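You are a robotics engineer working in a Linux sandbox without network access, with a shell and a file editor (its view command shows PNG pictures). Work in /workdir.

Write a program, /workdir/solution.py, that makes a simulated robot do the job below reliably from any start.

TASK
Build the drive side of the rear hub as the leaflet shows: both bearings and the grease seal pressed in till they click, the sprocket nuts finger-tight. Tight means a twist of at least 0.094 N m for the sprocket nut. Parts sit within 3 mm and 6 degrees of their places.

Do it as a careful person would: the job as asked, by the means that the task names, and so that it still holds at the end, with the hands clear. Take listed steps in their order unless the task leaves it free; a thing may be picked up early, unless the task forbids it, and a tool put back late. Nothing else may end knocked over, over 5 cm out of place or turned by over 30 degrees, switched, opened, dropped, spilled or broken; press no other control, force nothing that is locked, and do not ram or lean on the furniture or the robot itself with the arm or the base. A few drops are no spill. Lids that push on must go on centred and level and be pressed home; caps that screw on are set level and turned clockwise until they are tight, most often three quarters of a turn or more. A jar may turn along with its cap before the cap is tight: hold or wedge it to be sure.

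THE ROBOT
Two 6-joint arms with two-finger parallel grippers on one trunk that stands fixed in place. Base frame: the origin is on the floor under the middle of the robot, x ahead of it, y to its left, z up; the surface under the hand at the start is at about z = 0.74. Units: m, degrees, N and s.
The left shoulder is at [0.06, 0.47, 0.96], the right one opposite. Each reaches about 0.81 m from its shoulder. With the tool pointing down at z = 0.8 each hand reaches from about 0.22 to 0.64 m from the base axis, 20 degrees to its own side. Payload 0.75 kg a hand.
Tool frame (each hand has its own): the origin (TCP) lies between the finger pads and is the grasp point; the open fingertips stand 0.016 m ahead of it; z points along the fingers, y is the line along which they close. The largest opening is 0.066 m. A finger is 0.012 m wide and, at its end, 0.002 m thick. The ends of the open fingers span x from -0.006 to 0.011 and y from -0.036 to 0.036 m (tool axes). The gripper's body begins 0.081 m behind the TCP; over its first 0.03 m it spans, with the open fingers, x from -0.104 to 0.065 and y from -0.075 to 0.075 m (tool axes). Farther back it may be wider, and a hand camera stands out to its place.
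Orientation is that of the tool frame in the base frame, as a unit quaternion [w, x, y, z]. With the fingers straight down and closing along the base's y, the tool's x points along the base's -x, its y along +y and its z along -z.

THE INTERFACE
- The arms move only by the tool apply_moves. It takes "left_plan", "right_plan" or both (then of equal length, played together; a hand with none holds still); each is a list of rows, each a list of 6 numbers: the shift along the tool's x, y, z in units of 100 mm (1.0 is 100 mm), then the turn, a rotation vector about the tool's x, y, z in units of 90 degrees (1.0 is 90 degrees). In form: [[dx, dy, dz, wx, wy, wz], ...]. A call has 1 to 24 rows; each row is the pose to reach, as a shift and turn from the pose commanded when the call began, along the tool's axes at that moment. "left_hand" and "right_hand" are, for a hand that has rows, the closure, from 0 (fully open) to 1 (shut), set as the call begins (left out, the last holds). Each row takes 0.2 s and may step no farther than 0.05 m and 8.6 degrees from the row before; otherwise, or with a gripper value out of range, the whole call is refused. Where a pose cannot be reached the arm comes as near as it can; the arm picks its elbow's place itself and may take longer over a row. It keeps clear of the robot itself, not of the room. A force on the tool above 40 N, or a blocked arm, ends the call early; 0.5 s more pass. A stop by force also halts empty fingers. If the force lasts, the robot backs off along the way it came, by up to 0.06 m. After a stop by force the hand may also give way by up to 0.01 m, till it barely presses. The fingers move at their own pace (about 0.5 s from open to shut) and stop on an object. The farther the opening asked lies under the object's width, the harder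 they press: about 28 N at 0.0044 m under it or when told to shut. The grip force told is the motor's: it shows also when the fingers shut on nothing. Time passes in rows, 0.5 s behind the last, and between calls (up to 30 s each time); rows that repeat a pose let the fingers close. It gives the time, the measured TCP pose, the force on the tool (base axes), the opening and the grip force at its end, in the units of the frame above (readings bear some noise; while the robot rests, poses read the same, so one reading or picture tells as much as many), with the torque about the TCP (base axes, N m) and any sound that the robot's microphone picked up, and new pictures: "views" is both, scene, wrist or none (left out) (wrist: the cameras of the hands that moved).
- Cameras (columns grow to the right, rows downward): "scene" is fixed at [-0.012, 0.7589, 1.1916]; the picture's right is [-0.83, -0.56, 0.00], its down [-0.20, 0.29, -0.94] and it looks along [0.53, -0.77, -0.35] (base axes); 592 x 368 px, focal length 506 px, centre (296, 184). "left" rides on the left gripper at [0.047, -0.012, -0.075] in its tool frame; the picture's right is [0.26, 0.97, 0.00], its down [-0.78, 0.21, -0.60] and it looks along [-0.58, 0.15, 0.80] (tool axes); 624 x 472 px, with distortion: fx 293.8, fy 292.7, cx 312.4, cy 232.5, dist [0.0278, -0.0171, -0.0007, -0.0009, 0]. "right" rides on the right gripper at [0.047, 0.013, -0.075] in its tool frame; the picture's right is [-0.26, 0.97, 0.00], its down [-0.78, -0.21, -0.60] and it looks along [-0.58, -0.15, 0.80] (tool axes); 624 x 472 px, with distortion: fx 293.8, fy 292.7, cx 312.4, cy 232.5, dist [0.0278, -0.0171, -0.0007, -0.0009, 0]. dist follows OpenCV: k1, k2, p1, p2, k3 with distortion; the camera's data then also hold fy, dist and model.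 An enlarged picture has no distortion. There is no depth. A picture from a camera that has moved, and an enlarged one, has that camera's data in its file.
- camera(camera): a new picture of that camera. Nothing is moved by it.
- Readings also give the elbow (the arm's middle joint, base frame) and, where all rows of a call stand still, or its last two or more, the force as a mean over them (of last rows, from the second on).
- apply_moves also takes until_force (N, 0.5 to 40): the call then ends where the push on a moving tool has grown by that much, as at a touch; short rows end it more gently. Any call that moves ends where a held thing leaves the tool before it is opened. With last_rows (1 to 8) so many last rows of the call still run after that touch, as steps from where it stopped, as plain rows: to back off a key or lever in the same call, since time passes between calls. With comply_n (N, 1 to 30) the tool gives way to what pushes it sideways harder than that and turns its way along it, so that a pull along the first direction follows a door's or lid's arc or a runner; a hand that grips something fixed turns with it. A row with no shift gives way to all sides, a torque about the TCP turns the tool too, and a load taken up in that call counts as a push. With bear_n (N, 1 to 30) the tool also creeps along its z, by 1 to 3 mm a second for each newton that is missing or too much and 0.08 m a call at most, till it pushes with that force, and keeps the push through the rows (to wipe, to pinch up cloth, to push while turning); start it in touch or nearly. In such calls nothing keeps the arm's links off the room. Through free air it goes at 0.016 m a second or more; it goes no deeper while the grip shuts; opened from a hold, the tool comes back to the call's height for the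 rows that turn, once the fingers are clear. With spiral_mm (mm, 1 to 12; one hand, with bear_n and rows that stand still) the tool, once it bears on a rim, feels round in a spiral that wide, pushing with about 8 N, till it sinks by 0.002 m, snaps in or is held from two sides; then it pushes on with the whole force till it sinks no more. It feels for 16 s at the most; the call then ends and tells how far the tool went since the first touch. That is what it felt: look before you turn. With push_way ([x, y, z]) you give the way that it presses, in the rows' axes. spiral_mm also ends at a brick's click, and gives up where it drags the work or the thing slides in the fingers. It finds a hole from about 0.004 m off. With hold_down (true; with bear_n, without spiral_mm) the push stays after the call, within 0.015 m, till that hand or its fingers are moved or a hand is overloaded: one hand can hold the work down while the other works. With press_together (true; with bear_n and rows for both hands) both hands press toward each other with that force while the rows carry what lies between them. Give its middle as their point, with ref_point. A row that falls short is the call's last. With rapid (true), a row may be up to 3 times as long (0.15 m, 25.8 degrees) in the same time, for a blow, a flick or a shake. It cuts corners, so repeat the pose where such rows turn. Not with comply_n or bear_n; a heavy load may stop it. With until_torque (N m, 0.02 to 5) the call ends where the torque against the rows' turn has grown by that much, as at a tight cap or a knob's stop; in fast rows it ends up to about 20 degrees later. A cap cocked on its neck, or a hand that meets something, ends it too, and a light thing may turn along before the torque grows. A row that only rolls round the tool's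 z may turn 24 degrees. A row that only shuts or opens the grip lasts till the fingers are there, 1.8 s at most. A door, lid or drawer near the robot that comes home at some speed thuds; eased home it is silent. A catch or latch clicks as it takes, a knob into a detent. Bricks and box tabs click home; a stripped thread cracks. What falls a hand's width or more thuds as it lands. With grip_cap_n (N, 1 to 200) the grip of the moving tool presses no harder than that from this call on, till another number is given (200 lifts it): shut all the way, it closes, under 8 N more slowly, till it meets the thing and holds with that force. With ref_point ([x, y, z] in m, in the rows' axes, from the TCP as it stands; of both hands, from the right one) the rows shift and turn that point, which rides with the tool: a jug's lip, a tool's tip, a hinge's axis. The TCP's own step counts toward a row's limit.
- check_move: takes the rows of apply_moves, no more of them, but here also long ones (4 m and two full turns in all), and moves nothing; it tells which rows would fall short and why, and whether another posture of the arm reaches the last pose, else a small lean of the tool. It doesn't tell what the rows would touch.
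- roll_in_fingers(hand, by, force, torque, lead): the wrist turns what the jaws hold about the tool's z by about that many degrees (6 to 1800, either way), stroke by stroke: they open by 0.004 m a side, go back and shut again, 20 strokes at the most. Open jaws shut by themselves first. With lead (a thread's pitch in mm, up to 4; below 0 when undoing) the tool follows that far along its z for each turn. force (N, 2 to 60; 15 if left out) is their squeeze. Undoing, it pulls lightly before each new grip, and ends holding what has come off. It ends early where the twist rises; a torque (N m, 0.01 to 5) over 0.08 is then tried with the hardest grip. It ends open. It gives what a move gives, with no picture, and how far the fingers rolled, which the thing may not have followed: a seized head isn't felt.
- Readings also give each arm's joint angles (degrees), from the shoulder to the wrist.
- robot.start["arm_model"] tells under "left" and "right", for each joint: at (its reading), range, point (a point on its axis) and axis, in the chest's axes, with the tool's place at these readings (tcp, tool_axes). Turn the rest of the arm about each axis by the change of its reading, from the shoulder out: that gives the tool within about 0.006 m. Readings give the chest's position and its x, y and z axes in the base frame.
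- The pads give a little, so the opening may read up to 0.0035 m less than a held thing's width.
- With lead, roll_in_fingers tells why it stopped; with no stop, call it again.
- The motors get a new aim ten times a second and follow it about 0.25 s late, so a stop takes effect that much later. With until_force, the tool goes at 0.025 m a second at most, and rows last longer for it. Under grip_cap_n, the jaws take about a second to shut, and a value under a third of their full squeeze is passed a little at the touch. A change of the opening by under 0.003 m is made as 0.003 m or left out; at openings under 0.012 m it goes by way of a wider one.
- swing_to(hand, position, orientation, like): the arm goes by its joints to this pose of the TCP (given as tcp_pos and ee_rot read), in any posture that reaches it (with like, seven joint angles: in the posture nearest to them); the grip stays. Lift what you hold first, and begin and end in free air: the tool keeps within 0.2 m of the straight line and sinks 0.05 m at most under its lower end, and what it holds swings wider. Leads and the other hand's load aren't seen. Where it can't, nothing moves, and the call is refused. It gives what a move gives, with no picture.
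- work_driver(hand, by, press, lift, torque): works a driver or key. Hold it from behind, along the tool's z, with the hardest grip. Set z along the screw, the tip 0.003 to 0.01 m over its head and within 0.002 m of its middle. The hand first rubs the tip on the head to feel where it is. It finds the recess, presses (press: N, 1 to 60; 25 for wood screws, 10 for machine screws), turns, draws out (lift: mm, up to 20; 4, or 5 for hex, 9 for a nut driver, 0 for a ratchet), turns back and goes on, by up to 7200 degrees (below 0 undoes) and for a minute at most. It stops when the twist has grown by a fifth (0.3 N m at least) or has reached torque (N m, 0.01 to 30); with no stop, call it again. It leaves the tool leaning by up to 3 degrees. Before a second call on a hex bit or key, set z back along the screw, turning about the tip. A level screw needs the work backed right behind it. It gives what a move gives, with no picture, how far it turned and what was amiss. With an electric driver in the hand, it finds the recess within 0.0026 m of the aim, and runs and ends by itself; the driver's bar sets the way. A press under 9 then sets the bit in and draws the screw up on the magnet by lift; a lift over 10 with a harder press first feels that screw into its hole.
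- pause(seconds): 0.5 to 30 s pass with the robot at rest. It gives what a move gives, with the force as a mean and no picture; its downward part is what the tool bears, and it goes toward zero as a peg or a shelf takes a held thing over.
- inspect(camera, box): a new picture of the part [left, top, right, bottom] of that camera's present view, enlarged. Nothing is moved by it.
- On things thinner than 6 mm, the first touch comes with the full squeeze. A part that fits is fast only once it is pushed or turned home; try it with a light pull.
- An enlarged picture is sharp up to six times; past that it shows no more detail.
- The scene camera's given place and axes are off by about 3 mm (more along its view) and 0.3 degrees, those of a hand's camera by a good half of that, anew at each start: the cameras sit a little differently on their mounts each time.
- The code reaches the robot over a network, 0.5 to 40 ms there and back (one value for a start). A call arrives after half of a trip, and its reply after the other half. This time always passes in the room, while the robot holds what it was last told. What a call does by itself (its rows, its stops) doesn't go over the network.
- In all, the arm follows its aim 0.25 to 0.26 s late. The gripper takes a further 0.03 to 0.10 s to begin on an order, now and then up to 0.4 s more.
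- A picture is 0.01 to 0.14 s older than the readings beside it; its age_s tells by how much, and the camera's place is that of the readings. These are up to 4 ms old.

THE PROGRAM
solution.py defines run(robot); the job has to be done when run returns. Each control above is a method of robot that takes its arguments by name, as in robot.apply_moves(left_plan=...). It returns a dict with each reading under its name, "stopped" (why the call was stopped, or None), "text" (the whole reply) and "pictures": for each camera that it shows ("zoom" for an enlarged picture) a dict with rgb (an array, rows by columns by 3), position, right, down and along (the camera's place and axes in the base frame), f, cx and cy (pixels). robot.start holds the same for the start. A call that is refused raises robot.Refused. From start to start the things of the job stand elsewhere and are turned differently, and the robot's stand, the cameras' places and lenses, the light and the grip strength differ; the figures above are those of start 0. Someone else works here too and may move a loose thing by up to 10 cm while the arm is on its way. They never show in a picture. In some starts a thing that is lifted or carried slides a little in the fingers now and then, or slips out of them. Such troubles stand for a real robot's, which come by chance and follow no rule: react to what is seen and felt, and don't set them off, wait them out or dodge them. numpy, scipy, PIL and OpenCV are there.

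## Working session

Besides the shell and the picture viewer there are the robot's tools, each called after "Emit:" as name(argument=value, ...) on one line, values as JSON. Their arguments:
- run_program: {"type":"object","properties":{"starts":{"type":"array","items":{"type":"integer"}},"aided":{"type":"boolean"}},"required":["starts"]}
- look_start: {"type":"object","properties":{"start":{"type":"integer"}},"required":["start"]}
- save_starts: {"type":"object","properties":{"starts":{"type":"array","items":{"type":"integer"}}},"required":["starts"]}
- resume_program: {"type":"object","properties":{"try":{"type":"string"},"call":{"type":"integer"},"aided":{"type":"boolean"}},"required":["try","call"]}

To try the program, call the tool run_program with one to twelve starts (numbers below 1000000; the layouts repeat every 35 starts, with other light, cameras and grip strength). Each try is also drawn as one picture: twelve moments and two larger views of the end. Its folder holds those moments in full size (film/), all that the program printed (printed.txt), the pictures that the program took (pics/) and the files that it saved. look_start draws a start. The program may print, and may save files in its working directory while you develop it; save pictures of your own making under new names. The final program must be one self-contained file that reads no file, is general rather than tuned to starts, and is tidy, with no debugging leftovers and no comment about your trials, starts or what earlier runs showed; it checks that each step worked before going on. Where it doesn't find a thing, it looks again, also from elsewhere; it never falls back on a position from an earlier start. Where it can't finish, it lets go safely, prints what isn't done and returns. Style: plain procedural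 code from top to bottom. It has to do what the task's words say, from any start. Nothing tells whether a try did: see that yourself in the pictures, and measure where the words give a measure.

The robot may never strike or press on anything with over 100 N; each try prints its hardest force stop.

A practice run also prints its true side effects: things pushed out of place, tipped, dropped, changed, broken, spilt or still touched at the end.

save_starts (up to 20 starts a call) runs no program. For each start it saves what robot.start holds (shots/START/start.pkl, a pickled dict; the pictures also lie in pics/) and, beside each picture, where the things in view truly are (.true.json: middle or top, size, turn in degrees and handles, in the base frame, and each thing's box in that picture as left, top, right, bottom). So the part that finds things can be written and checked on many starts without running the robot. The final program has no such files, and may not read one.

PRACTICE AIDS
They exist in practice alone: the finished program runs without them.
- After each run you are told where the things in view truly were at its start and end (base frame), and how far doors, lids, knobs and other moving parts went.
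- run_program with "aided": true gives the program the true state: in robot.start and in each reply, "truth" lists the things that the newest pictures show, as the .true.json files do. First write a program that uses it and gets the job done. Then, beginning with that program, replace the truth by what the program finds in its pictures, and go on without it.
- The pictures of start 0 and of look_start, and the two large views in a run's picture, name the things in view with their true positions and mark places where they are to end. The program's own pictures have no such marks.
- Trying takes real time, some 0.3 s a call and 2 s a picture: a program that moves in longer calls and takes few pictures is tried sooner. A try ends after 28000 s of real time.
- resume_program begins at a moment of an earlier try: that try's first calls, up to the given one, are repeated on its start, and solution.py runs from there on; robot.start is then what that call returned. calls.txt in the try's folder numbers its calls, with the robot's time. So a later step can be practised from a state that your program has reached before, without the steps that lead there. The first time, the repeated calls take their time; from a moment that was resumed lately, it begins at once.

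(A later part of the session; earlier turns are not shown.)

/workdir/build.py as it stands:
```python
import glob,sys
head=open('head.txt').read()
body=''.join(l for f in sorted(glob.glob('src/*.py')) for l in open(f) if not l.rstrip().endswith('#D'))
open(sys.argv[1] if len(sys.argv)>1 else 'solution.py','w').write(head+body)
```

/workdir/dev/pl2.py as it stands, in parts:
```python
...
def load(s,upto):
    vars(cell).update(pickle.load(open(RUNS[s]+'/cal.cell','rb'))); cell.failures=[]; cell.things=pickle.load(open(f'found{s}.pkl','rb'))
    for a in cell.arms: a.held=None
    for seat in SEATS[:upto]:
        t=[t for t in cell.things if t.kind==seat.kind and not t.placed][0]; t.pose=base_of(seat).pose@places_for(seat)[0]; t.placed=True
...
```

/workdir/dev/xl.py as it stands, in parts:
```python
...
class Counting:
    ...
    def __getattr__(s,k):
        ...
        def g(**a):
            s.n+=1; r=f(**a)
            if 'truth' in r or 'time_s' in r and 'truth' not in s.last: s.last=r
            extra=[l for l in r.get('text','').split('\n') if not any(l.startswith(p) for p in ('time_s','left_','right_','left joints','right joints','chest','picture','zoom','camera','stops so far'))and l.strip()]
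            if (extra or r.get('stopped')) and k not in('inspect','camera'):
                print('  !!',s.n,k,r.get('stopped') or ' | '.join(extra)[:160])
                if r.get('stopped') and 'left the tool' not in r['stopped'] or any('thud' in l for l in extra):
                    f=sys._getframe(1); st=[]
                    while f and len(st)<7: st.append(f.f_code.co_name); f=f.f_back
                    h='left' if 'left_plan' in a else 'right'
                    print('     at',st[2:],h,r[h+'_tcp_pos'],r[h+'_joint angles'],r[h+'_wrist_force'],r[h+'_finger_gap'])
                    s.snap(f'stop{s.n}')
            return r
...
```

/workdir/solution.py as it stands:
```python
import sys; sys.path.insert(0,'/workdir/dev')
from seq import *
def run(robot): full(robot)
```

Emit:
run_program(starts=[0,1,2,4,5,7,12,13,17,18])

```text
start 0: the program ran to its end; ended at 0 s after 0 calls; force stops 0; side effects: none; picture: runs/061_start0/film.png
truly, at the start (base frame, m): distance tube middle [0.63, 0.356, 0.772], turned -63.0 degrees; sealing ring middle [0.6, 0.3, 0.765], turned -90.0 degrees; cush rubber middle [0.46, 0.147, 0.759], turned 121.0 degrees; cush rubber middle [0.473, 0.337, 0.759], turned -98.0 degrees; cush rubber middle [0.503, 0.24, 0.759], turned 101.0 degrees; cush rubber middle [0.393, 0.245, 0.759], turned 92.0 degrees; flanged sleeve middle [0.356, 0.146, 0.756], turned -144.0 degrees; sprocket carrier middle [0.575, -0.185, 0.769], turned -90.0 degrees; axle collar middle [0.346, 0.085, 0.759], turned 138.0 degrees; rear sprocket middle [0.423, -0.27, 0.762], turned -90.0 degrees; hub bearing middle [0.643, 0.251, 0.755], turned 49.0 degrees; carrier bearing middle [0.657, -0.305, 0.753], turned -119.0 degrees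; grease seal middle [0.517, -0.301, 0.753], turned 2.0 degrees; sprocket nut middle [0.404, 0.067, 0.754], turned -90.0 degrees; sprocket nut middle [0.351, -0.093, 0.754], turned -132.0 degrees; sprocket nut middle [0.561, 0.16, 0.754], turned -86.0 degrees
truly, at the end (base frame, m): distance tube middle [0.63, 0.356, 0.772], turned -63.0 degrees; sealing ring middle [0.6, 0.3, 0.765], turned -90.0 degrees; cush rubber middle [0.46, 0.147, 0.759], turned 121.0 degrees; cush rubber middle [0.473, 0.337, 0.759], turned -98.0 degrees; cush rubber middle [0.503, 0.24, 0.759], turned 101.0 degrees; cush rubber middle [0.393, 0.245, 0.759], turned 92.0 degrees; flanged sleeve middle [0.356, 0.146, 0.756], turned -144.0 degrees; sprocket carrier middle [0.575, -0.185, 0.769], turned -90.0 degrees; axle collar middle [0.346, 0.085, 0.759], turned 138.0 degrees; rear sprocket middle [0.423, -0.27, 0.762], turned -90.0 degrees; hub bearing middle [0.643, 0.251, 0.755], turned 49.0 degrees; carrier bearing middle [0.657, -0.305, 0.753], turned -119.0 degrees; grease seal middle [0.517, -0.301, 0.753], turned 2.0 degrees; sprocket nut middle [0.404, 0.067, 0.754], turned -90.0 degrees; sprocket nut middle [0.351, -0.093, 0.754], turned -132.0 degrees; sprocket nut middle [0.561, 0.16, 0.754], turned -86.0 degrees
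real 0 cpu 0 mem 102 done 0 | UnboundLocalError: cannot access local variable 'f' where it is not associated with a value

start 1: the program ran to its end; ended at 0 s after 0 calls; force stops 0; side effects: none; picture: runs/061_start1/film.png
truly, at the start (base frame, m): distance tube middle [0.356, 0.171, 0.772], turned 154.0 degrees; sealing ring middle [0.55, 0.4, 0.765], turned -90.0 degrees; cush rubber middle [0.445, 0.25, 0.759], turned -90.0 degrees; cush rubber middle [0.489, 0.302, 0.759], turned -91.0 degrees; cush rubber middle [0.445, 0.374, 0.759], turned -90.0 degrees; cush rubber middle [0.445, 0.436, 0.759], turned -90.0 degrees; flanged sleeve middle [0.273, 0.319, 0.75], turned 25.0 degrees; sprocket carrier middle [0.525, -0.085, 0.769], turned -90.0 degrees; axle collar middle [0.377, 0.344, 0.759], turned -89.0 degrees; rear sprocket middle [0.373, -0.17, 0.762], turned -90.0 degrees; hub bearing middle [0.606, 0.307, 0.753], turned 154.0 degrees; carrier bearing middle [0.604, -0.254, 0.754], turned -46.0 degrees; grease seal middle [0.459, -0.22, 0.753], turned -76.0 degrees; sprocket nut middle [0.342, 0.466, 0.754], turned -159.0 degrees; sprocket nut middle [0.353, 0.005, 0.754], turned 11.0 degrees; sprocket nut middle [0.516, 0.235, 0.754], turned 123.0 degrees
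truly, at the end (base frame, m): distance tube middle [0.356, 0.171, 0.772], turned 154.0 degrees; sealing ring middle [0.55, 0.4, 0.765], turned -90.0 degrees; cush rubber middle [0.445, 0.25, 0.759], turned -90.0 degrees; cush rubber middle [0.489, 0.302, 0.759], turned -91.0 degrees; cush rubber middle [0.445, 0.374, 0.759], turned -90.0 degrees; cush rubber middle [0.445, 0.436, 0.759], turned -90.0 degrees; flanged sleeve middle [0.273, 0.319, 0.75], turned 25.0 degrees; sprocket carrier middle [0.525, -0.085, 0.769], turned -90.0 degrees; axle collar middle [0.377, 0.344, 0.759], turned -89.0 degrees; rear sprocket middle [0.373, -0.17, 0.762], turned -90.0 degrees; hub bearing middle [0.606, 0.307, 0.753], turned 154.0 degrees; carrier bearing middle [0.604, -0.254, 0.754], turned -46.0 degrees; grease seal middle [0.459, -0.22, 0.753], turned -76.0 degrees; sprocket nut middle [0.342, 0.466, 0.754], turned -159.0 degrees; sprocket nut middle [0.353, 0.005, 0.754], turned 11.0 degrees; sprocket nut middle [0.516, 0.235, 0.754], turned 123.0 degrees
real 0 cpu 0 mem 102 done 0 | UnboundLocalError: cannot access local variable 'f' where it is not associated with a value

start 2: the program ran to its end; ended at 0 s after 0 calls; force stops 0; side effects: none; picture: runs/061_start2/film.png
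truly, at the start (base frame, m): distance tube middle [0.691, 0.291, 0.75], turned -88.0 degrees; sealing ring middle [0.6, 0.4, 0.765], turned -90.0 degrees; cush rubber middle [0.584, 0.318, 0.759], turned 45.0 degrees; cush rubber middle [0.495, 0.312, 0.759], turned -90.0 degrees; cush rubber middle [0.464, 0.408, 0.759], turned 140.0 degrees; cush rubber middle [0.391, 0.247, 0.759], turned 111.0 degrees; flanged sleeve middle [0.388, 0.34, 0.756], turned -111.0 degrees; sprocket carrier middle [0.59, -0.124, 0.769], turned -79.0 degrees; axle collar middle [0.672, 0.335, 0.752], turned 91.0 degrees; rear sprocket middle [0.423, -0.17, 0.762], turned -90.0 degrees; hub bearing middle [0.329, 0.164, 0.751], turned 109.0 degrees; carrier bearing middle [0.545, -0.24, 0.755], turned 54.0 degrees; grease seal middle [0.475, -0.237, 0.753], turned -82.0 degrees; sprocket nut middle [0.533, 0.44, 0.754], turned -140.0 degrees; sprocket nut middle [0.508, 0.346, 0.754], turned -84.0 degrees; sprocket nut middle [0.41, 0.132, 0.754], turned -91.0 degrees
truly, at the end (base frame, m): distance tube middle [0.691, 0.291, 0.75], turned -88.0 degrees; sealing ring middle [0.6, 0.4, 0.765], turned -90.0 degrees; cush rubber middle [0.584, 0.318, 0.759], turned 45.0 degrees; cush rubber middle [0.495, 0.312, 0.759], turned -90.0 degrees; cush rubber middle [0.464, 0.408, 0.759], turned 140.0 degrees; cush rubber middle [0.391, 0.247, 0.759], turned 111.0 degrees; flanged sleeve middle [0.388, 0.34, 0.756], turned -111.0 degrees; sprocket carrier middle [0.59, -0.124, 0.769], turned -79.0 degrees; axle collar middle [0.672, 0.335, 0.752], turned 91.0 degrees; rear sprocket middle [0.423, -0.17, 0.762], turned -90.0 degrees; hub bearing middle [0.329, 0.164, 0.751], turned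 109.0 degrees; carrier bearing middle [0.545, -0.24, 0.755], turned 54.0 degrees; grease seal middle [0.475, -0.237, 0.753], turned -82.0 degrees; sprocket nut middle [0.533, 0.44, 0.754], turned -140.0 degrees; sprocket nut middle [0.508, 0.346, 0.754], turned -84.0 degrees; sprocket nut middle [0.41, 0.132, 0.754], turned -91.0 degrees
real 0 cpu 1 mem 102 done 0 | UnboundLocalError: cannot access local variable 'f' where it is not associated with a value

start 4: the program ran to its end; ended at 0 s after 0 calls; force stops 0; side effects: none; picture: runs/061_start4/film.png
truly, at the start (base frame, m): sealing ring middle [0.55, 0.3, 0.765], turned -90.0 degrees; cush rubber middle [0.41, 0.143, 0.759], turned -146.0 degrees; cush rubber middle [0.509, 0.177, 0.759], turned -106.0 degrees; cush rubber middle [0.417, 0.261, 0.759], turned 102.0 degrees; cush rubber middle [0.434, 0.355, 0.759], turned -111.0 degrees; flanged sleeve middle [0.608, 0.196, 0.752], turned -146.0 degrees; sprocket carrier middle [0.525, -0.185, 0.769], turned -90.0 degrees; axle collar middle [0.323, 0.163, 0.759], turned 26.0 degrees; rear sprocket middle [0.373, -0.27, 0.762], turned -90.0 degrees; hub bearing middle [0.574, 0.351, 0.755], turned 38.0 degrees; carrier bearing middle [0.544, -0.33, 0.755], turned 167.0 degrees; grease seal middle [0.603, -0.325, 0.752], turned 3.0 degrees; sprocket nut middle [0.329, 0.113, 0.754], turned -27.0 degrees; sprocket nut middle [0.274, 0.08, 0.746], turned 176.0 degrees; sprocket nut middle [0.298, -0.122, 0.754], turned -42.0 degrees; sprocket nut middle [0.356, -0.025, 0.754], turned -107.0 degrees
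truly, at the end (base frame, m): sealing ring middle [0.55, 0.3, 0.765], turned -90.0 degrees; cush rubber middle [0.41, 0.143, 0.759], turned -146.0 degrees; cush rubber middle [0.509, 0.177, 0.759], turned -106.0 degrees; cush rubber middle [0.417, 0.261, 0.759], turned 102.0 degrees; cush rubber middle [0.434, 0.355, 0.759], turned -111.0 degrees; flanged sleeve middle [0.608, 0.196, 0.752], turned -146.0 degrees; sprocket carrier middle [0.525, -0.185, 0.769], turned -90.0 degrees; axle collar middle [0.323, 0.163, 0.759], turned 26.0 degrees; rear sprocket middle [0.373, -0.27, 0.762], turned -90.0 degrees; hub bearing middle [0.574, 0.351, 0.755], turned 38.0 degrees; carrier bearing middle [0.544, -0.33, 0.755], turned 167.0 degrees; grease seal middle [0.603, -0.325, 0.752], turned 3.0 degrees; sprocket nut middle [0.329, 0.113, 0.754], turned -27.0 degrees; sprocket nut middle [0.274, 0.08, 0.746], turned 176.0 degrees; sprocket nut middle [0.298, -0.122, 0.754], turned -42.0 degrees; sprocket nut middle [0.356, -0.025, 0.754], turned -107.0 degrees
real 0 cpu 0 mem 102 done 0 | UnboundLocalError: cannot access local variable 'f' where it is not associated with a value

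start 5: the program ran to its end; ended at 0 s after 0 calls; force stops 0; side effects: none; picture: runs/061_start5/film.png
truly, at the start (base frame, m): distance tube middle [0.638, 0.154, 0.772], turned -176.0 degrees; sealing ring middle [0.65, 0.3, 0.765], turned -90.0 degrees; cush rubber middle [0.504, 0.162, 0.759], turned -27.0 degrees; cush rubber middle [0.47, -0.119, 0.759], turned 91.0 degrees; cush rubber middle [0.551, 0.325, 0.759], turned 139.0 degrees; cush rubber middle [0.381, 0.268, 0.756], turned -7.0 degrees; flanged sleeve middle [0.455, -0.034, 0.756], turned -157.0 degrees; sprocket carrier middle [0.644, -0.193, 0.769], turned 29.0 degrees; axle collar middle [0.379, 0.063, 0.754], turned -83.0 degrees; rear sprocket middle [0.473, -0.27, 0.762], turned -90.0 degrees; hub bearing middle [0.706, 0.27, 0.753], turned 62.0 degrees; carrier bearing middle [0.66, -0.315, 0.755], turned -90.0 degrees; grease seal middle [0.557, -0.325, 0.753], turned 154.0 degrees; sprocket nut middle [0.67, 0.131, 0.754], turned -163.0 degrees; sprocket nut middle [0.453, 0.186, 0.754], turned -25.0 degrees; sprocket nut middle [0.393, 0.133, 0.754], turned 10.0 degrees
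truly, at the end (base frame, m): distance tube middle [0.638, 0.154, 0.772], turned -176.0 degrees; sealing ring middle [0.65, 0.3, 0.765], turned -90.0 degrees; cush rubber middle [0.504, 0.162, 0.759], turned -27.0 degrees; cush rubber middle [0.47, -0.119, 0.759], turned 91.0 degrees; cush rubber middle [0.551, 0.325, 0.759], turned 139.0 degrees; cush rubber middle [0.381, 0.268, 0.756], turned -7.0 degrees; flanged sleeve middle [0.455, -0.034, 0.756], turned -157.0 degrees; sprocket carrier middle [0.644, -0.193, 0.769], turned 29.0 degrees; axle collar middle [0.379, 0.063, 0.754], turned -83.0 degrees; rear sprocket middle [0.473, -0.27, 0.762], turned -90.0 degrees; hub bearing middle [0.706, 0.27, 0.753], turned 62.0 degrees; carrier bearing middle [0.66, -0.315, 0.755], turned -90.0 degrees; grease seal middle [0.557, -0.325, 0.753], turned 154.0 degrees; sprocket nut middle [0.67, 0.131, 0.754], turned -163.0 degrees; sprocket nut middle [0.453, 0.186, 0.754], turned -25.0 degrees; sprocket nut middle [0.393, 0.133, 0.754], turned 10.0 degrees
real 0 cpu 0 mem 101 done 0 | UnboundLocalError: cannot access local variable 'f' where it is not associated with a value

start 7: the program ran to its end; ended at 0 s after 0 calls; force stops 0; side effects: none; picture: runs/061_start7/film.png
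truly, at the start (base frame, m): distance tube middle [0.5, 0.465, 0.772], turned -2.0 degrees; sealing ring middle [0.65, 0.45, 0.765], turned -90.0 degrees; cush rubber middle [0.565, 0.293, 0.759], turned -106.0 degrees; cush rubber middle [0.379, 0.268, 0.755], turned -3.0 degrees; cush rubber middle [0.587, 0.487, 0.759], turned -5.0 degrees; cush rubber middle [0.429, 0.511, 0.759], turned 68.0 degrees; flanged sleeve middle [0.428, 0.185, 0.756], turned 43.0 degrees; sprocket carrier middle [0.625, -0.035, 0.769], turned -90.0 degrees; axle collar middle [0.452, 0.278, 0.759], turned 133.0 degrees; rear sprocket middle [0.473, -0.12, 0.762], turned -90.0 degrees; hub bearing middle [0.659, 0.32, 0.755], turned -179.0 degrees; carrier bearing middle [0.5, -0.004, 0.755], turned 46.0 degrees; grease seal middle [0.618, -0.174, 0.753], turned -74.0 degrees; sprocket nut middle [0.456, 0.053, 0.754], turned -148.0 degrees; sprocket nut middle [0.396, 0.375, 0.754], turned 81.0 degrees; sprocket nut middle [0.532, 0.417, 0.754], turned 24.0 degrees
truly, at the end (base frame, m): distance tube middle [0.5, 0.465, 0.772], turned -2.0 degrees; sealing ring middle [0.65, 0.45, 0.765], turned -90.0 degrees; cush rubber middle [0.565, 0.293, 0.759], turned -106.0 degrees; cush rubber middle [0.379, 0.268, 0.755], turned -3.0 degrees; cush rubber middle [0.587, 0.487, 0.759], turned -5.0 degrees; cush rubber middle [0.429, 0.511, 0.759], turned 68.0 degrees; flanged sleeve middle [0.428, 0.185, 0.756], turned 43.0 degrees; sprocket carrier middle [0.625, -0.035, 0.769], turned -90.0 degrees; axle collar middle [0.452, 0.278, 0.759], turned 133.0 degrees; rear sprocket middle [0.473, -0.12, 0.762], turned -90.0 degrees; hub bearing middle [0.659, 0.32, 0.755], turned -179.0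 degrees; carrier bearing middle [0.5, -0.004, 0.755], turned 46.0 degrees; grease seal middle [0.618, -0.174, 0.753], turned -74.0 degrees; sprocket nut middle [0.456, 0.053, 0.754], turned -148.0 degrees; sprocket nut middle [0.396, 0.375, 0.754], turned 81.0 degrees; sprocket nut middle [0.532, 0.417, 0.754], turned 24.0 degrees
real 0 cpu 1 mem 102 done 0 | UnboundLocalError: cannot access local variable 'f' where it is not associated with a value

start 12: the program ran to its end; ended at 0 s after 0 calls; force stops 0; side effects: none; picture: runs/061_start12/film.png
truly, at the start (base frame, m): distance tube middle [0.307, 0.104, 0.75], turned 90.0 degrees; sealing ring middle [0.6, 0.3, 0.765], turned -90.0 degrees; cush rubber middle [0.399, -0.126, 0.759], turned 7.0 degrees; cush rubber middle [0.596, 0.136, 0.759], turned -2.0 degrees; cush rubber middle [0.495, 0.274, 0.759], turned -90.0 degrees; cush rubber middle [0.495, 0.336, 0.759], turned -90.0 degrees; flanged sleeve middle [0.468, -0.128, 0.756], turned -47.0 degrees; sprocket carrier middle [0.575, -0.185, 0.769], turned -90.0 degrees; axle collar middle [0.359, 0.216, 0.759], turned -27.0 degrees; rear sprocket middle [0.423, -0.27, 0.762], turned -90.0 degrees; hub bearing middle [0.643, 0.233, 0.755], turned 59.0 degrees; carrier bearing middle [0.659, -0.293, 0.752], turned -19.0 degrees; grease seal middle [0.509, -0.345, 0.753], turned 106.0 degrees; sprocket nut middle [0.552, 0.112, 0.754], turned 124.0 degrees; sprocket nut middle [0.329, 0.056, 0.746], turned 94.0 degrees; sprocket nut middle [0.341, -0.08, 0.754], turned -101.0 degrees
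truly, at the end (base frame, m): distance tube middle [0.307, 0.104, 0.75], turned 90.0 degrees; sealing ring middle [0.6, 0.3, 0.765], turned -90.0 degrees; cush rubber middle [0.399, -0.126, 0.759], turned 7.0 degrees; cush rubber middle [0.596, 0.136, 0.759], turned -2.0 degrees; cush rubber middle [0.495, 0.274, 0.759], turned -90.0 degrees; cush rubber middle [0.495, 0.336, 0.759], turned -90.0 degrees; flanged sleeve middle [0.468, -0.128, 0.756], turned -47.0 degrees; sprocket carrier middle [0.575, -0.185, 0.769], turned -90.0 degrees; axle collar middle [0.359, 0.216, 0.759], turned -27.0 degrees; rear sprocket middle [0.423, -0.27, 0.762], turned -90.0 degrees; hub bearing middle [0.643, 0.233, 0.755], turned 59.0 degrees; carrier bearing middle [0.659, -0.293, 0.752], turned -19.0 degrees; grease seal middle [0.509, -0.345, 0.753], turned 106.0 degrees; sprocket nut middle [0.552, 0.112, 0.754], turned 124.0 degrees; sprocket nut middle [0.329, 0.056, 0.746], turned 94.0 degrees; sprocket nut middle [0.341, -0.08, 0.754], turned -101.0 degrees
real 0 cpu 0 mem 102 done 0 | UnboundLocalError: cannot access local variable 'f' where it is not associated with a value

start 13: the program ran to its end; ended at 0 s after 0 calls; force stops 0; side effects: none; picture: runs/061_start13/film.png
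truly, at the start (base frame, m): distance tube middle [0.378, 0.374, 0.772], turned -67.0 degrees; sealing ring middle [0.55, 0.5, 0.765], turned -90.0 degrees; cush rubber middle [0.276, 0.36, 0.756], turned 141.0 degrees; cush rubber middle [0.552, 0.399, 0.759], turned -2.0 degrees; cush rubber middle [0.469, 0.422, 0.759], turned -24.0 degrees; cush rubber middle [0.51, 0.56, 0.759], turned 80.0 degrees; flanged sleeve middle [0.284, 0.124, 0.753], turned 49.0 degrees; sprocket carrier middle [0.525, 0.015, 0.769], turned -90.0 degrees; axle collar middle [0.408, 0.545, 0.759], turned 60.0 degrees; rear sprocket middle [0.373, -0.07, 0.762], turned -90.0 degrees; hub bearing middle [0.584, 0.559, 0.755], turned 98.0 degrees; carrier bearing middle [0.506, -0.091, 0.755], turned 104.0 degrees; grease seal middle [0.474, -0.237, 0.744], turned 92.0 degrees; sprocket nut middle [0.423, 0.36, 0.754], turned 101.0 degrees; sprocket nut middle [0.377, 0.444, 0.754], turned 146.0 degrees; sprocket nut middle [0.53, 0.333, 0.754], turned -79.0 degrees
truly, at the end (base frame, m): distance tube middle [0.378, 0.374, 0.772], turned -67.0 degrees; sealing ring middle [0.55, 0.5, 0.765], turned -90.0 degrees; cush rubber middle [0.276, 0.36, 0.756], turned 141.0 degrees; cush rubber middle [0.552, 0.399, 0.759], turned -2.0 degrees; cush rubber middle [0.469, 0.422, 0.759], turned -24.0 degrees; cush rubber middle [0.51, 0.56, 0.759], turned 80.0 degrees; flanged sleeve middle [0.284, 0.124, 0.753], turned 49.0 degrees; sprocket carrier middle [0.525, 0.015, 0.769], turned -90.0 degrees; axle collar middle [0.408, 0.545, 0.759], turned 60.0 degrees; rear sprocket middle [0.373, -0.07, 0.762], turned -90.0 degrees; hub bearing middle [0.584, 0.559, 0.755], turned 98.0 degrees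; carrier bearing middle [0.506, -0.091, 0.755], turned 104.0 degrees; grease seal middle [0.474, -0.237, 0.744], turned 92.0 degrees; sprocket nut middle [0.423, 0.36, 0.754], turned 101.0 degrees; sprocket nut middle [0.377, 0.444, 0.754], turned 146.0 degrees; sprocket nut middle [0.53, 0.333, 0.754], turned -79.0 degrees
real 0 cpu 0 mem 102 done 0 | UnboundLocalError: cannot access local variable 'f' where it is not associated with a value

start 17: the program ran to its end; ended at 0 s after 0 calls; force stops 0; side effects: none; picture: runs/061_start17/film.png
truly, at the start (base frame, m): distance tube middle [0.731, 0.411, 0.75], turned -89.0 degrees; sealing ring middle [0.65, 0.35, 0.765], turned -90.0 degrees; cush rubber middle [0.545, 0.2, 0.759], turned -90.0 degrees; cush rubber middle [0.545, 0.262, 0.759], turned -90.0 degrees; cush rubber middle [0.454, 0.277, 0.759], turned -69.0 degrees; cush rubber middle [0.545, 0.386, 0.759], turned -90.0 degrees; flanged sleeve middle [0.481, 0.205, 0.756], turned 172.0 degrees; sprocket carrier middle [0.625, -0.135, 0.769], turned -90.0 degrees; axle collar middle [0.722, 0.268, 0.752], turned -89.0 degrees; rear sprocket middle [0.473, -0.22, 0.762], turned -90.0 degrees; hub bearing middle [0.384, 0.201, 0.753], turned 128.0 degrees; carrier bearing middle [0.659, -0.251, 0.755], turned 72.0 degrees; grease seal middle [0.515, -0.37, 0.744], turned 48.0 degrees; sprocket nut middle [0.671, 0.227, 0.754], turned -32.0 degrees; sprocket nut middle [0.626, 0.201, 0.754], turned 92.0 degrees; sprocket nut middle [0.404, 0.089, 0.754], turned -151.0 degrees
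truly, at the end (base frame, m): distance tube middle [0.731, 0.411, 0.75], turned -89.0 degrees; sealing ring middle [0.65, 0.35, 0.765], turned -90.0 degrees; cush rubber middle [0.545, 0.2, 0.759], turned -90.0 degrees; cush rubber middle [0.545, 0.262, 0.759], turned -90.0 degrees; cush rubber middle [0.454, 0.277, 0.759], turned -69.0 degrees; cush rubber middle [0.545, 0.386, 0.759], turned -90.0 degrees; flanged sleeve middle [0.481, 0.205, 0.756], turned 172.0 degrees; sprocket carrier middle [0.625, -0.135, 0.769], turned -90.0 degrees; axle collar middle [0.722, 0.268, 0.752], turned -89.0 degrees; rear sprocket middle [0.473, -0.22, 0.762], turned -90.0 degrees; hub bearing middle [0.384, 0.201, 0.753], turned 128.0 degrees; carrier bearing middle [0.659, -0.251, 0.755], turned 72.0 degrees; grease seal middle [0.515, -0.37, 0.744], turned 48.0 degrees; sprocket nut middle [0.671, 0.227, 0.754], turned -32.0 degrees; sprocket nut middle [0.626, 0.201, 0.754], turned 92.0 degrees; sprocket nut middle [0.404, 0.089, 0.754], turned -151.0 degrees
real 0 cpu 1 mem 102 done 0 | UnboundLocalError: cannot access local variable 'f' where it is not associated with a value

start 18: the program ran to its end; ended at 0 s after 0 calls; force stops 0; side effects: none; picture: runs/061_start18/film.png
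truly, at the start (base frame, m): distance tube middle [0.316, 0.002, 0.772], turned -128.0 degrees; sealing ring middle [0.55, 0.25, 0.765], turned -90.0 degrees; cush rubber middle [0.445, 0.1, 0.759], turned -90.0 degrees; cush rubber middle [0.41, 0.154, 0.759], turned 82.0 degrees; cush rubber middle [0.445, 0.224, 0.759], turned -90.0 degrees; cush rubber middle [0.442, 0.314, 0.759], turned 95.0 degrees; flanged sleeve middle [0.35, 0.052, 0.756], turned 108.0 degrees; sprocket carrier middle [0.542, -0.27, 0.769], turned -91.0 degrees; axle collar middle [0.272, 0.17, 0.752], turned 91.0 degrees; rear sprocket middle [0.373, -0.32, 0.762], turned -90.0 degrees; hub bearing middle [0.58, 0.203, 0.755], turned -113.0 degrees; carrier bearing middle [0.589, -0.462, 0.746], turned -173.0 degrees; grease seal middle [0.324, -0.374, 0.753], turned -102.0 degrees; sprocket nut middle [0.297, 0.057, 0.754], turned 53.0 degrees; sprocket nut middle [0.306, -0.065, 0.754], turned -14.0 degrees; sprocket nut middle [0.317, -0.034, 0.754], turned -168.0 degrees
truly, at the end (base frame, m): distance tube middle [0.316, 0.002, 0.772], turned -128.0 degrees; sealing ring middle [0.55, 0.25, 0.765], turned -90.0 degrees; cush rubber middle [0.445, 0.1, 0.759], turned -90.0 degrees; cush rubber middle [0.41, 0.154, 0.759], turned 82.0 degrees; cush rubber middle [0.445, 0.224, 0.759], turned -90.0 degrees; cush rubber middle [0.442, 0.314, 0.759], turned 95.0 degrees; flanged sleeve middle [0.35, 0.052, 0.756], turned 108.0 degrees; sprocket carrier middle [0.542, -0.27, 0.769], turned -91.0 degrees; axle collar middle [0.272, 0.17, 0.752], turned 91.0 degrees; rear sprocket middle [0.373, -0.32, 0.762], turned -90.0 degrees; hub bearing middle [0.58, 0.203, 0.755], turned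 -113.0 degrees; carrier bearing middle [0.589, -0.462, 0.746], turned -173.0 degrees; grease seal middle [0.324, -0.374, 0.753], turned -102.0 degrees; sprocket nut middle [0.297, 0.057, 0.754], turned 53.0 degrees; sprocket nut middle [0.306, -0.065, 0.754], turned -14.0 degrees; sprocket nut middle [0.317, -0.034, 0.754], turned -168.0 degrees
real 0 cpu 1 mem 102 done 0 | UnboundLocalError: cannot access local variable 'f' where it is not associated with a value
```

```bash
cd /workdir; python3 - <<'EOF'
s=open('dev/xl.py').read()
s=s.replace("f=sys._getframe(1); st=[]","fr=sys._getframe(1); st=[]").replace("while f and len(st)<7: st.append(f.f_code.co_name); f=f.f_back","while fr and len(st)<7: st.append(fr.f_code.co_name); fr=fr.f_back")
open('dev/xl.py','w').write(s)
EOF
cat > dev/smoke.py <<'EOF'
"""runs solution.py against a dummy robot that never moves, to catch slips of the pen"""
import sys,pickle,os,importlib.util,glob
os.makedirs('/tmp/smoke',exist_ok=True); os.chdir('/tmp/smoke')
S=pickle.load(open(sorted(glob.glob('/workdir/shots/*/start.pkl'))[0],'rb'))
class Enough(BaseException): pass
class R:
    class Refused(Exception): pass
    start=S; n=0
    def __getattr__(s,k):
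        def f(**a):
            s.n+=1
            if s.n>14: raise Enough
            r=dict(S); r['text']='time_s: 1'; r['stopped']='left force' if s.n==3 else None; r['pictures']=dict(S['pictures'],zoom=S['pictures']['left']); return r
        return f
sp=importlib.util.spec_from_file_location('s','/workdir/solution.py'); m=importlib.util.module_from_spec(sp); sp.loader.exec_module(m)
try: m.run(R())
except Enough: print('smoke ok')
if os.path.exists('log.txt'): print(open('log.txt').read()[-800:])
EOF
OMP_NUM_THREADS=1 python3 dev/smoke.py; pip list 2>/dev/null | grep -i -E "flake|lint"; rm -rf runs/061_*
```

```text
smoke ok
  !! 3 apply_moves left force
     at ['follow', 'travel', 'park', 'take_stock', 'take_stock'] right [0.282, -0.0599, 1.0854] [61.5, 24.6, 0.0, 50.4, 0.1, 105.7, 61.1] [0.5, 1.5, 0.3] 0.066
```

```bash
cd /workdir; cat > dev/lint.py <<'EOF'
import sys,symtable,builtins,subprocess,ast,re
subprocess.run(['python3','build.py','/tmp/built.py'],cwd='/workdir'); src=open('/tmp/built.py').read(); ns={}; exec(compile(src,'b','exec'),ns)
used=set()
def walk(t):
    for s in t.get_symbols():
        if s.is_global() and s.is_referenced():
            used.add(s.get_name())
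            if s.get_name() not in ns and not hasattr(builtins,s.get_name()): print('undefined',s.get_name(),'in',t.get_name())
        if t.get_type()=='function' and s.is_local() and not s.is_referenced() and s.get_name() not in('_','.0') and not any(s.get_name() in c.get_identifiers() for c in t.get_children()): print('unused local',s.get_name(),'in',t.get_name())
    for c in t.get_children(): walk(c)
walk(symtable.symtable(src,'b','exec'))
print('unused globals',[n for n in ns if n not in used and not n.startswith('__') and n!='run'])
print(len(src.splitlines()),'lines;',[i+1 for i,l in enumerate(src.splitlines()) if len(l)>125])
EOF
python3 dev/lint.py
```

```text
undefined k in top
undefined y in top
undefined share in top
undefined radius in top
undefined x in top
undefined side in top
undefined stud in top
unused local k in genexpr
unused local radius in polygon
unused local angle in polygon
unused local middle in polygon
unused local outward in edges_of
unused local gap in finger_sections
unused local side in finger_sections
unused local z in finger_sections
unused local y0 in finger_sections
unused local y1 in finger_sections
unused local y0 in hand_balls
unused local y1 in hand_balls
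unused local normals in pixel_slopes
unused local base in pixel_slopes
unused local firm_for in best_fit
unused local screens in best_fit
unused local ignored in obstacles
unused local level in route
unused local slant in calibrate
unused local scale in calibrate
unused local paint in blobs_in
unused local points in covered
unused local eye in covered
unused local anyhow in lies_of
unused local axis in leans_at
unused local names in identify
unused local kind in site_of
unused local tolls in easiest_of
unused local yaws in tray_sites
unused local loose in way_out
unused local tool in hover_over
unused local yaws in put_away
unused local leans in see_placed
unused local yaws in see_placed
unused local banks in plan_strokes
unused local height in places_for
unused local taken in places_for
unused local seat in loose_parts
unused local by_tray in next_move
unused globals []
2216 lines; [1244, 1248, 1268, 1735]
```

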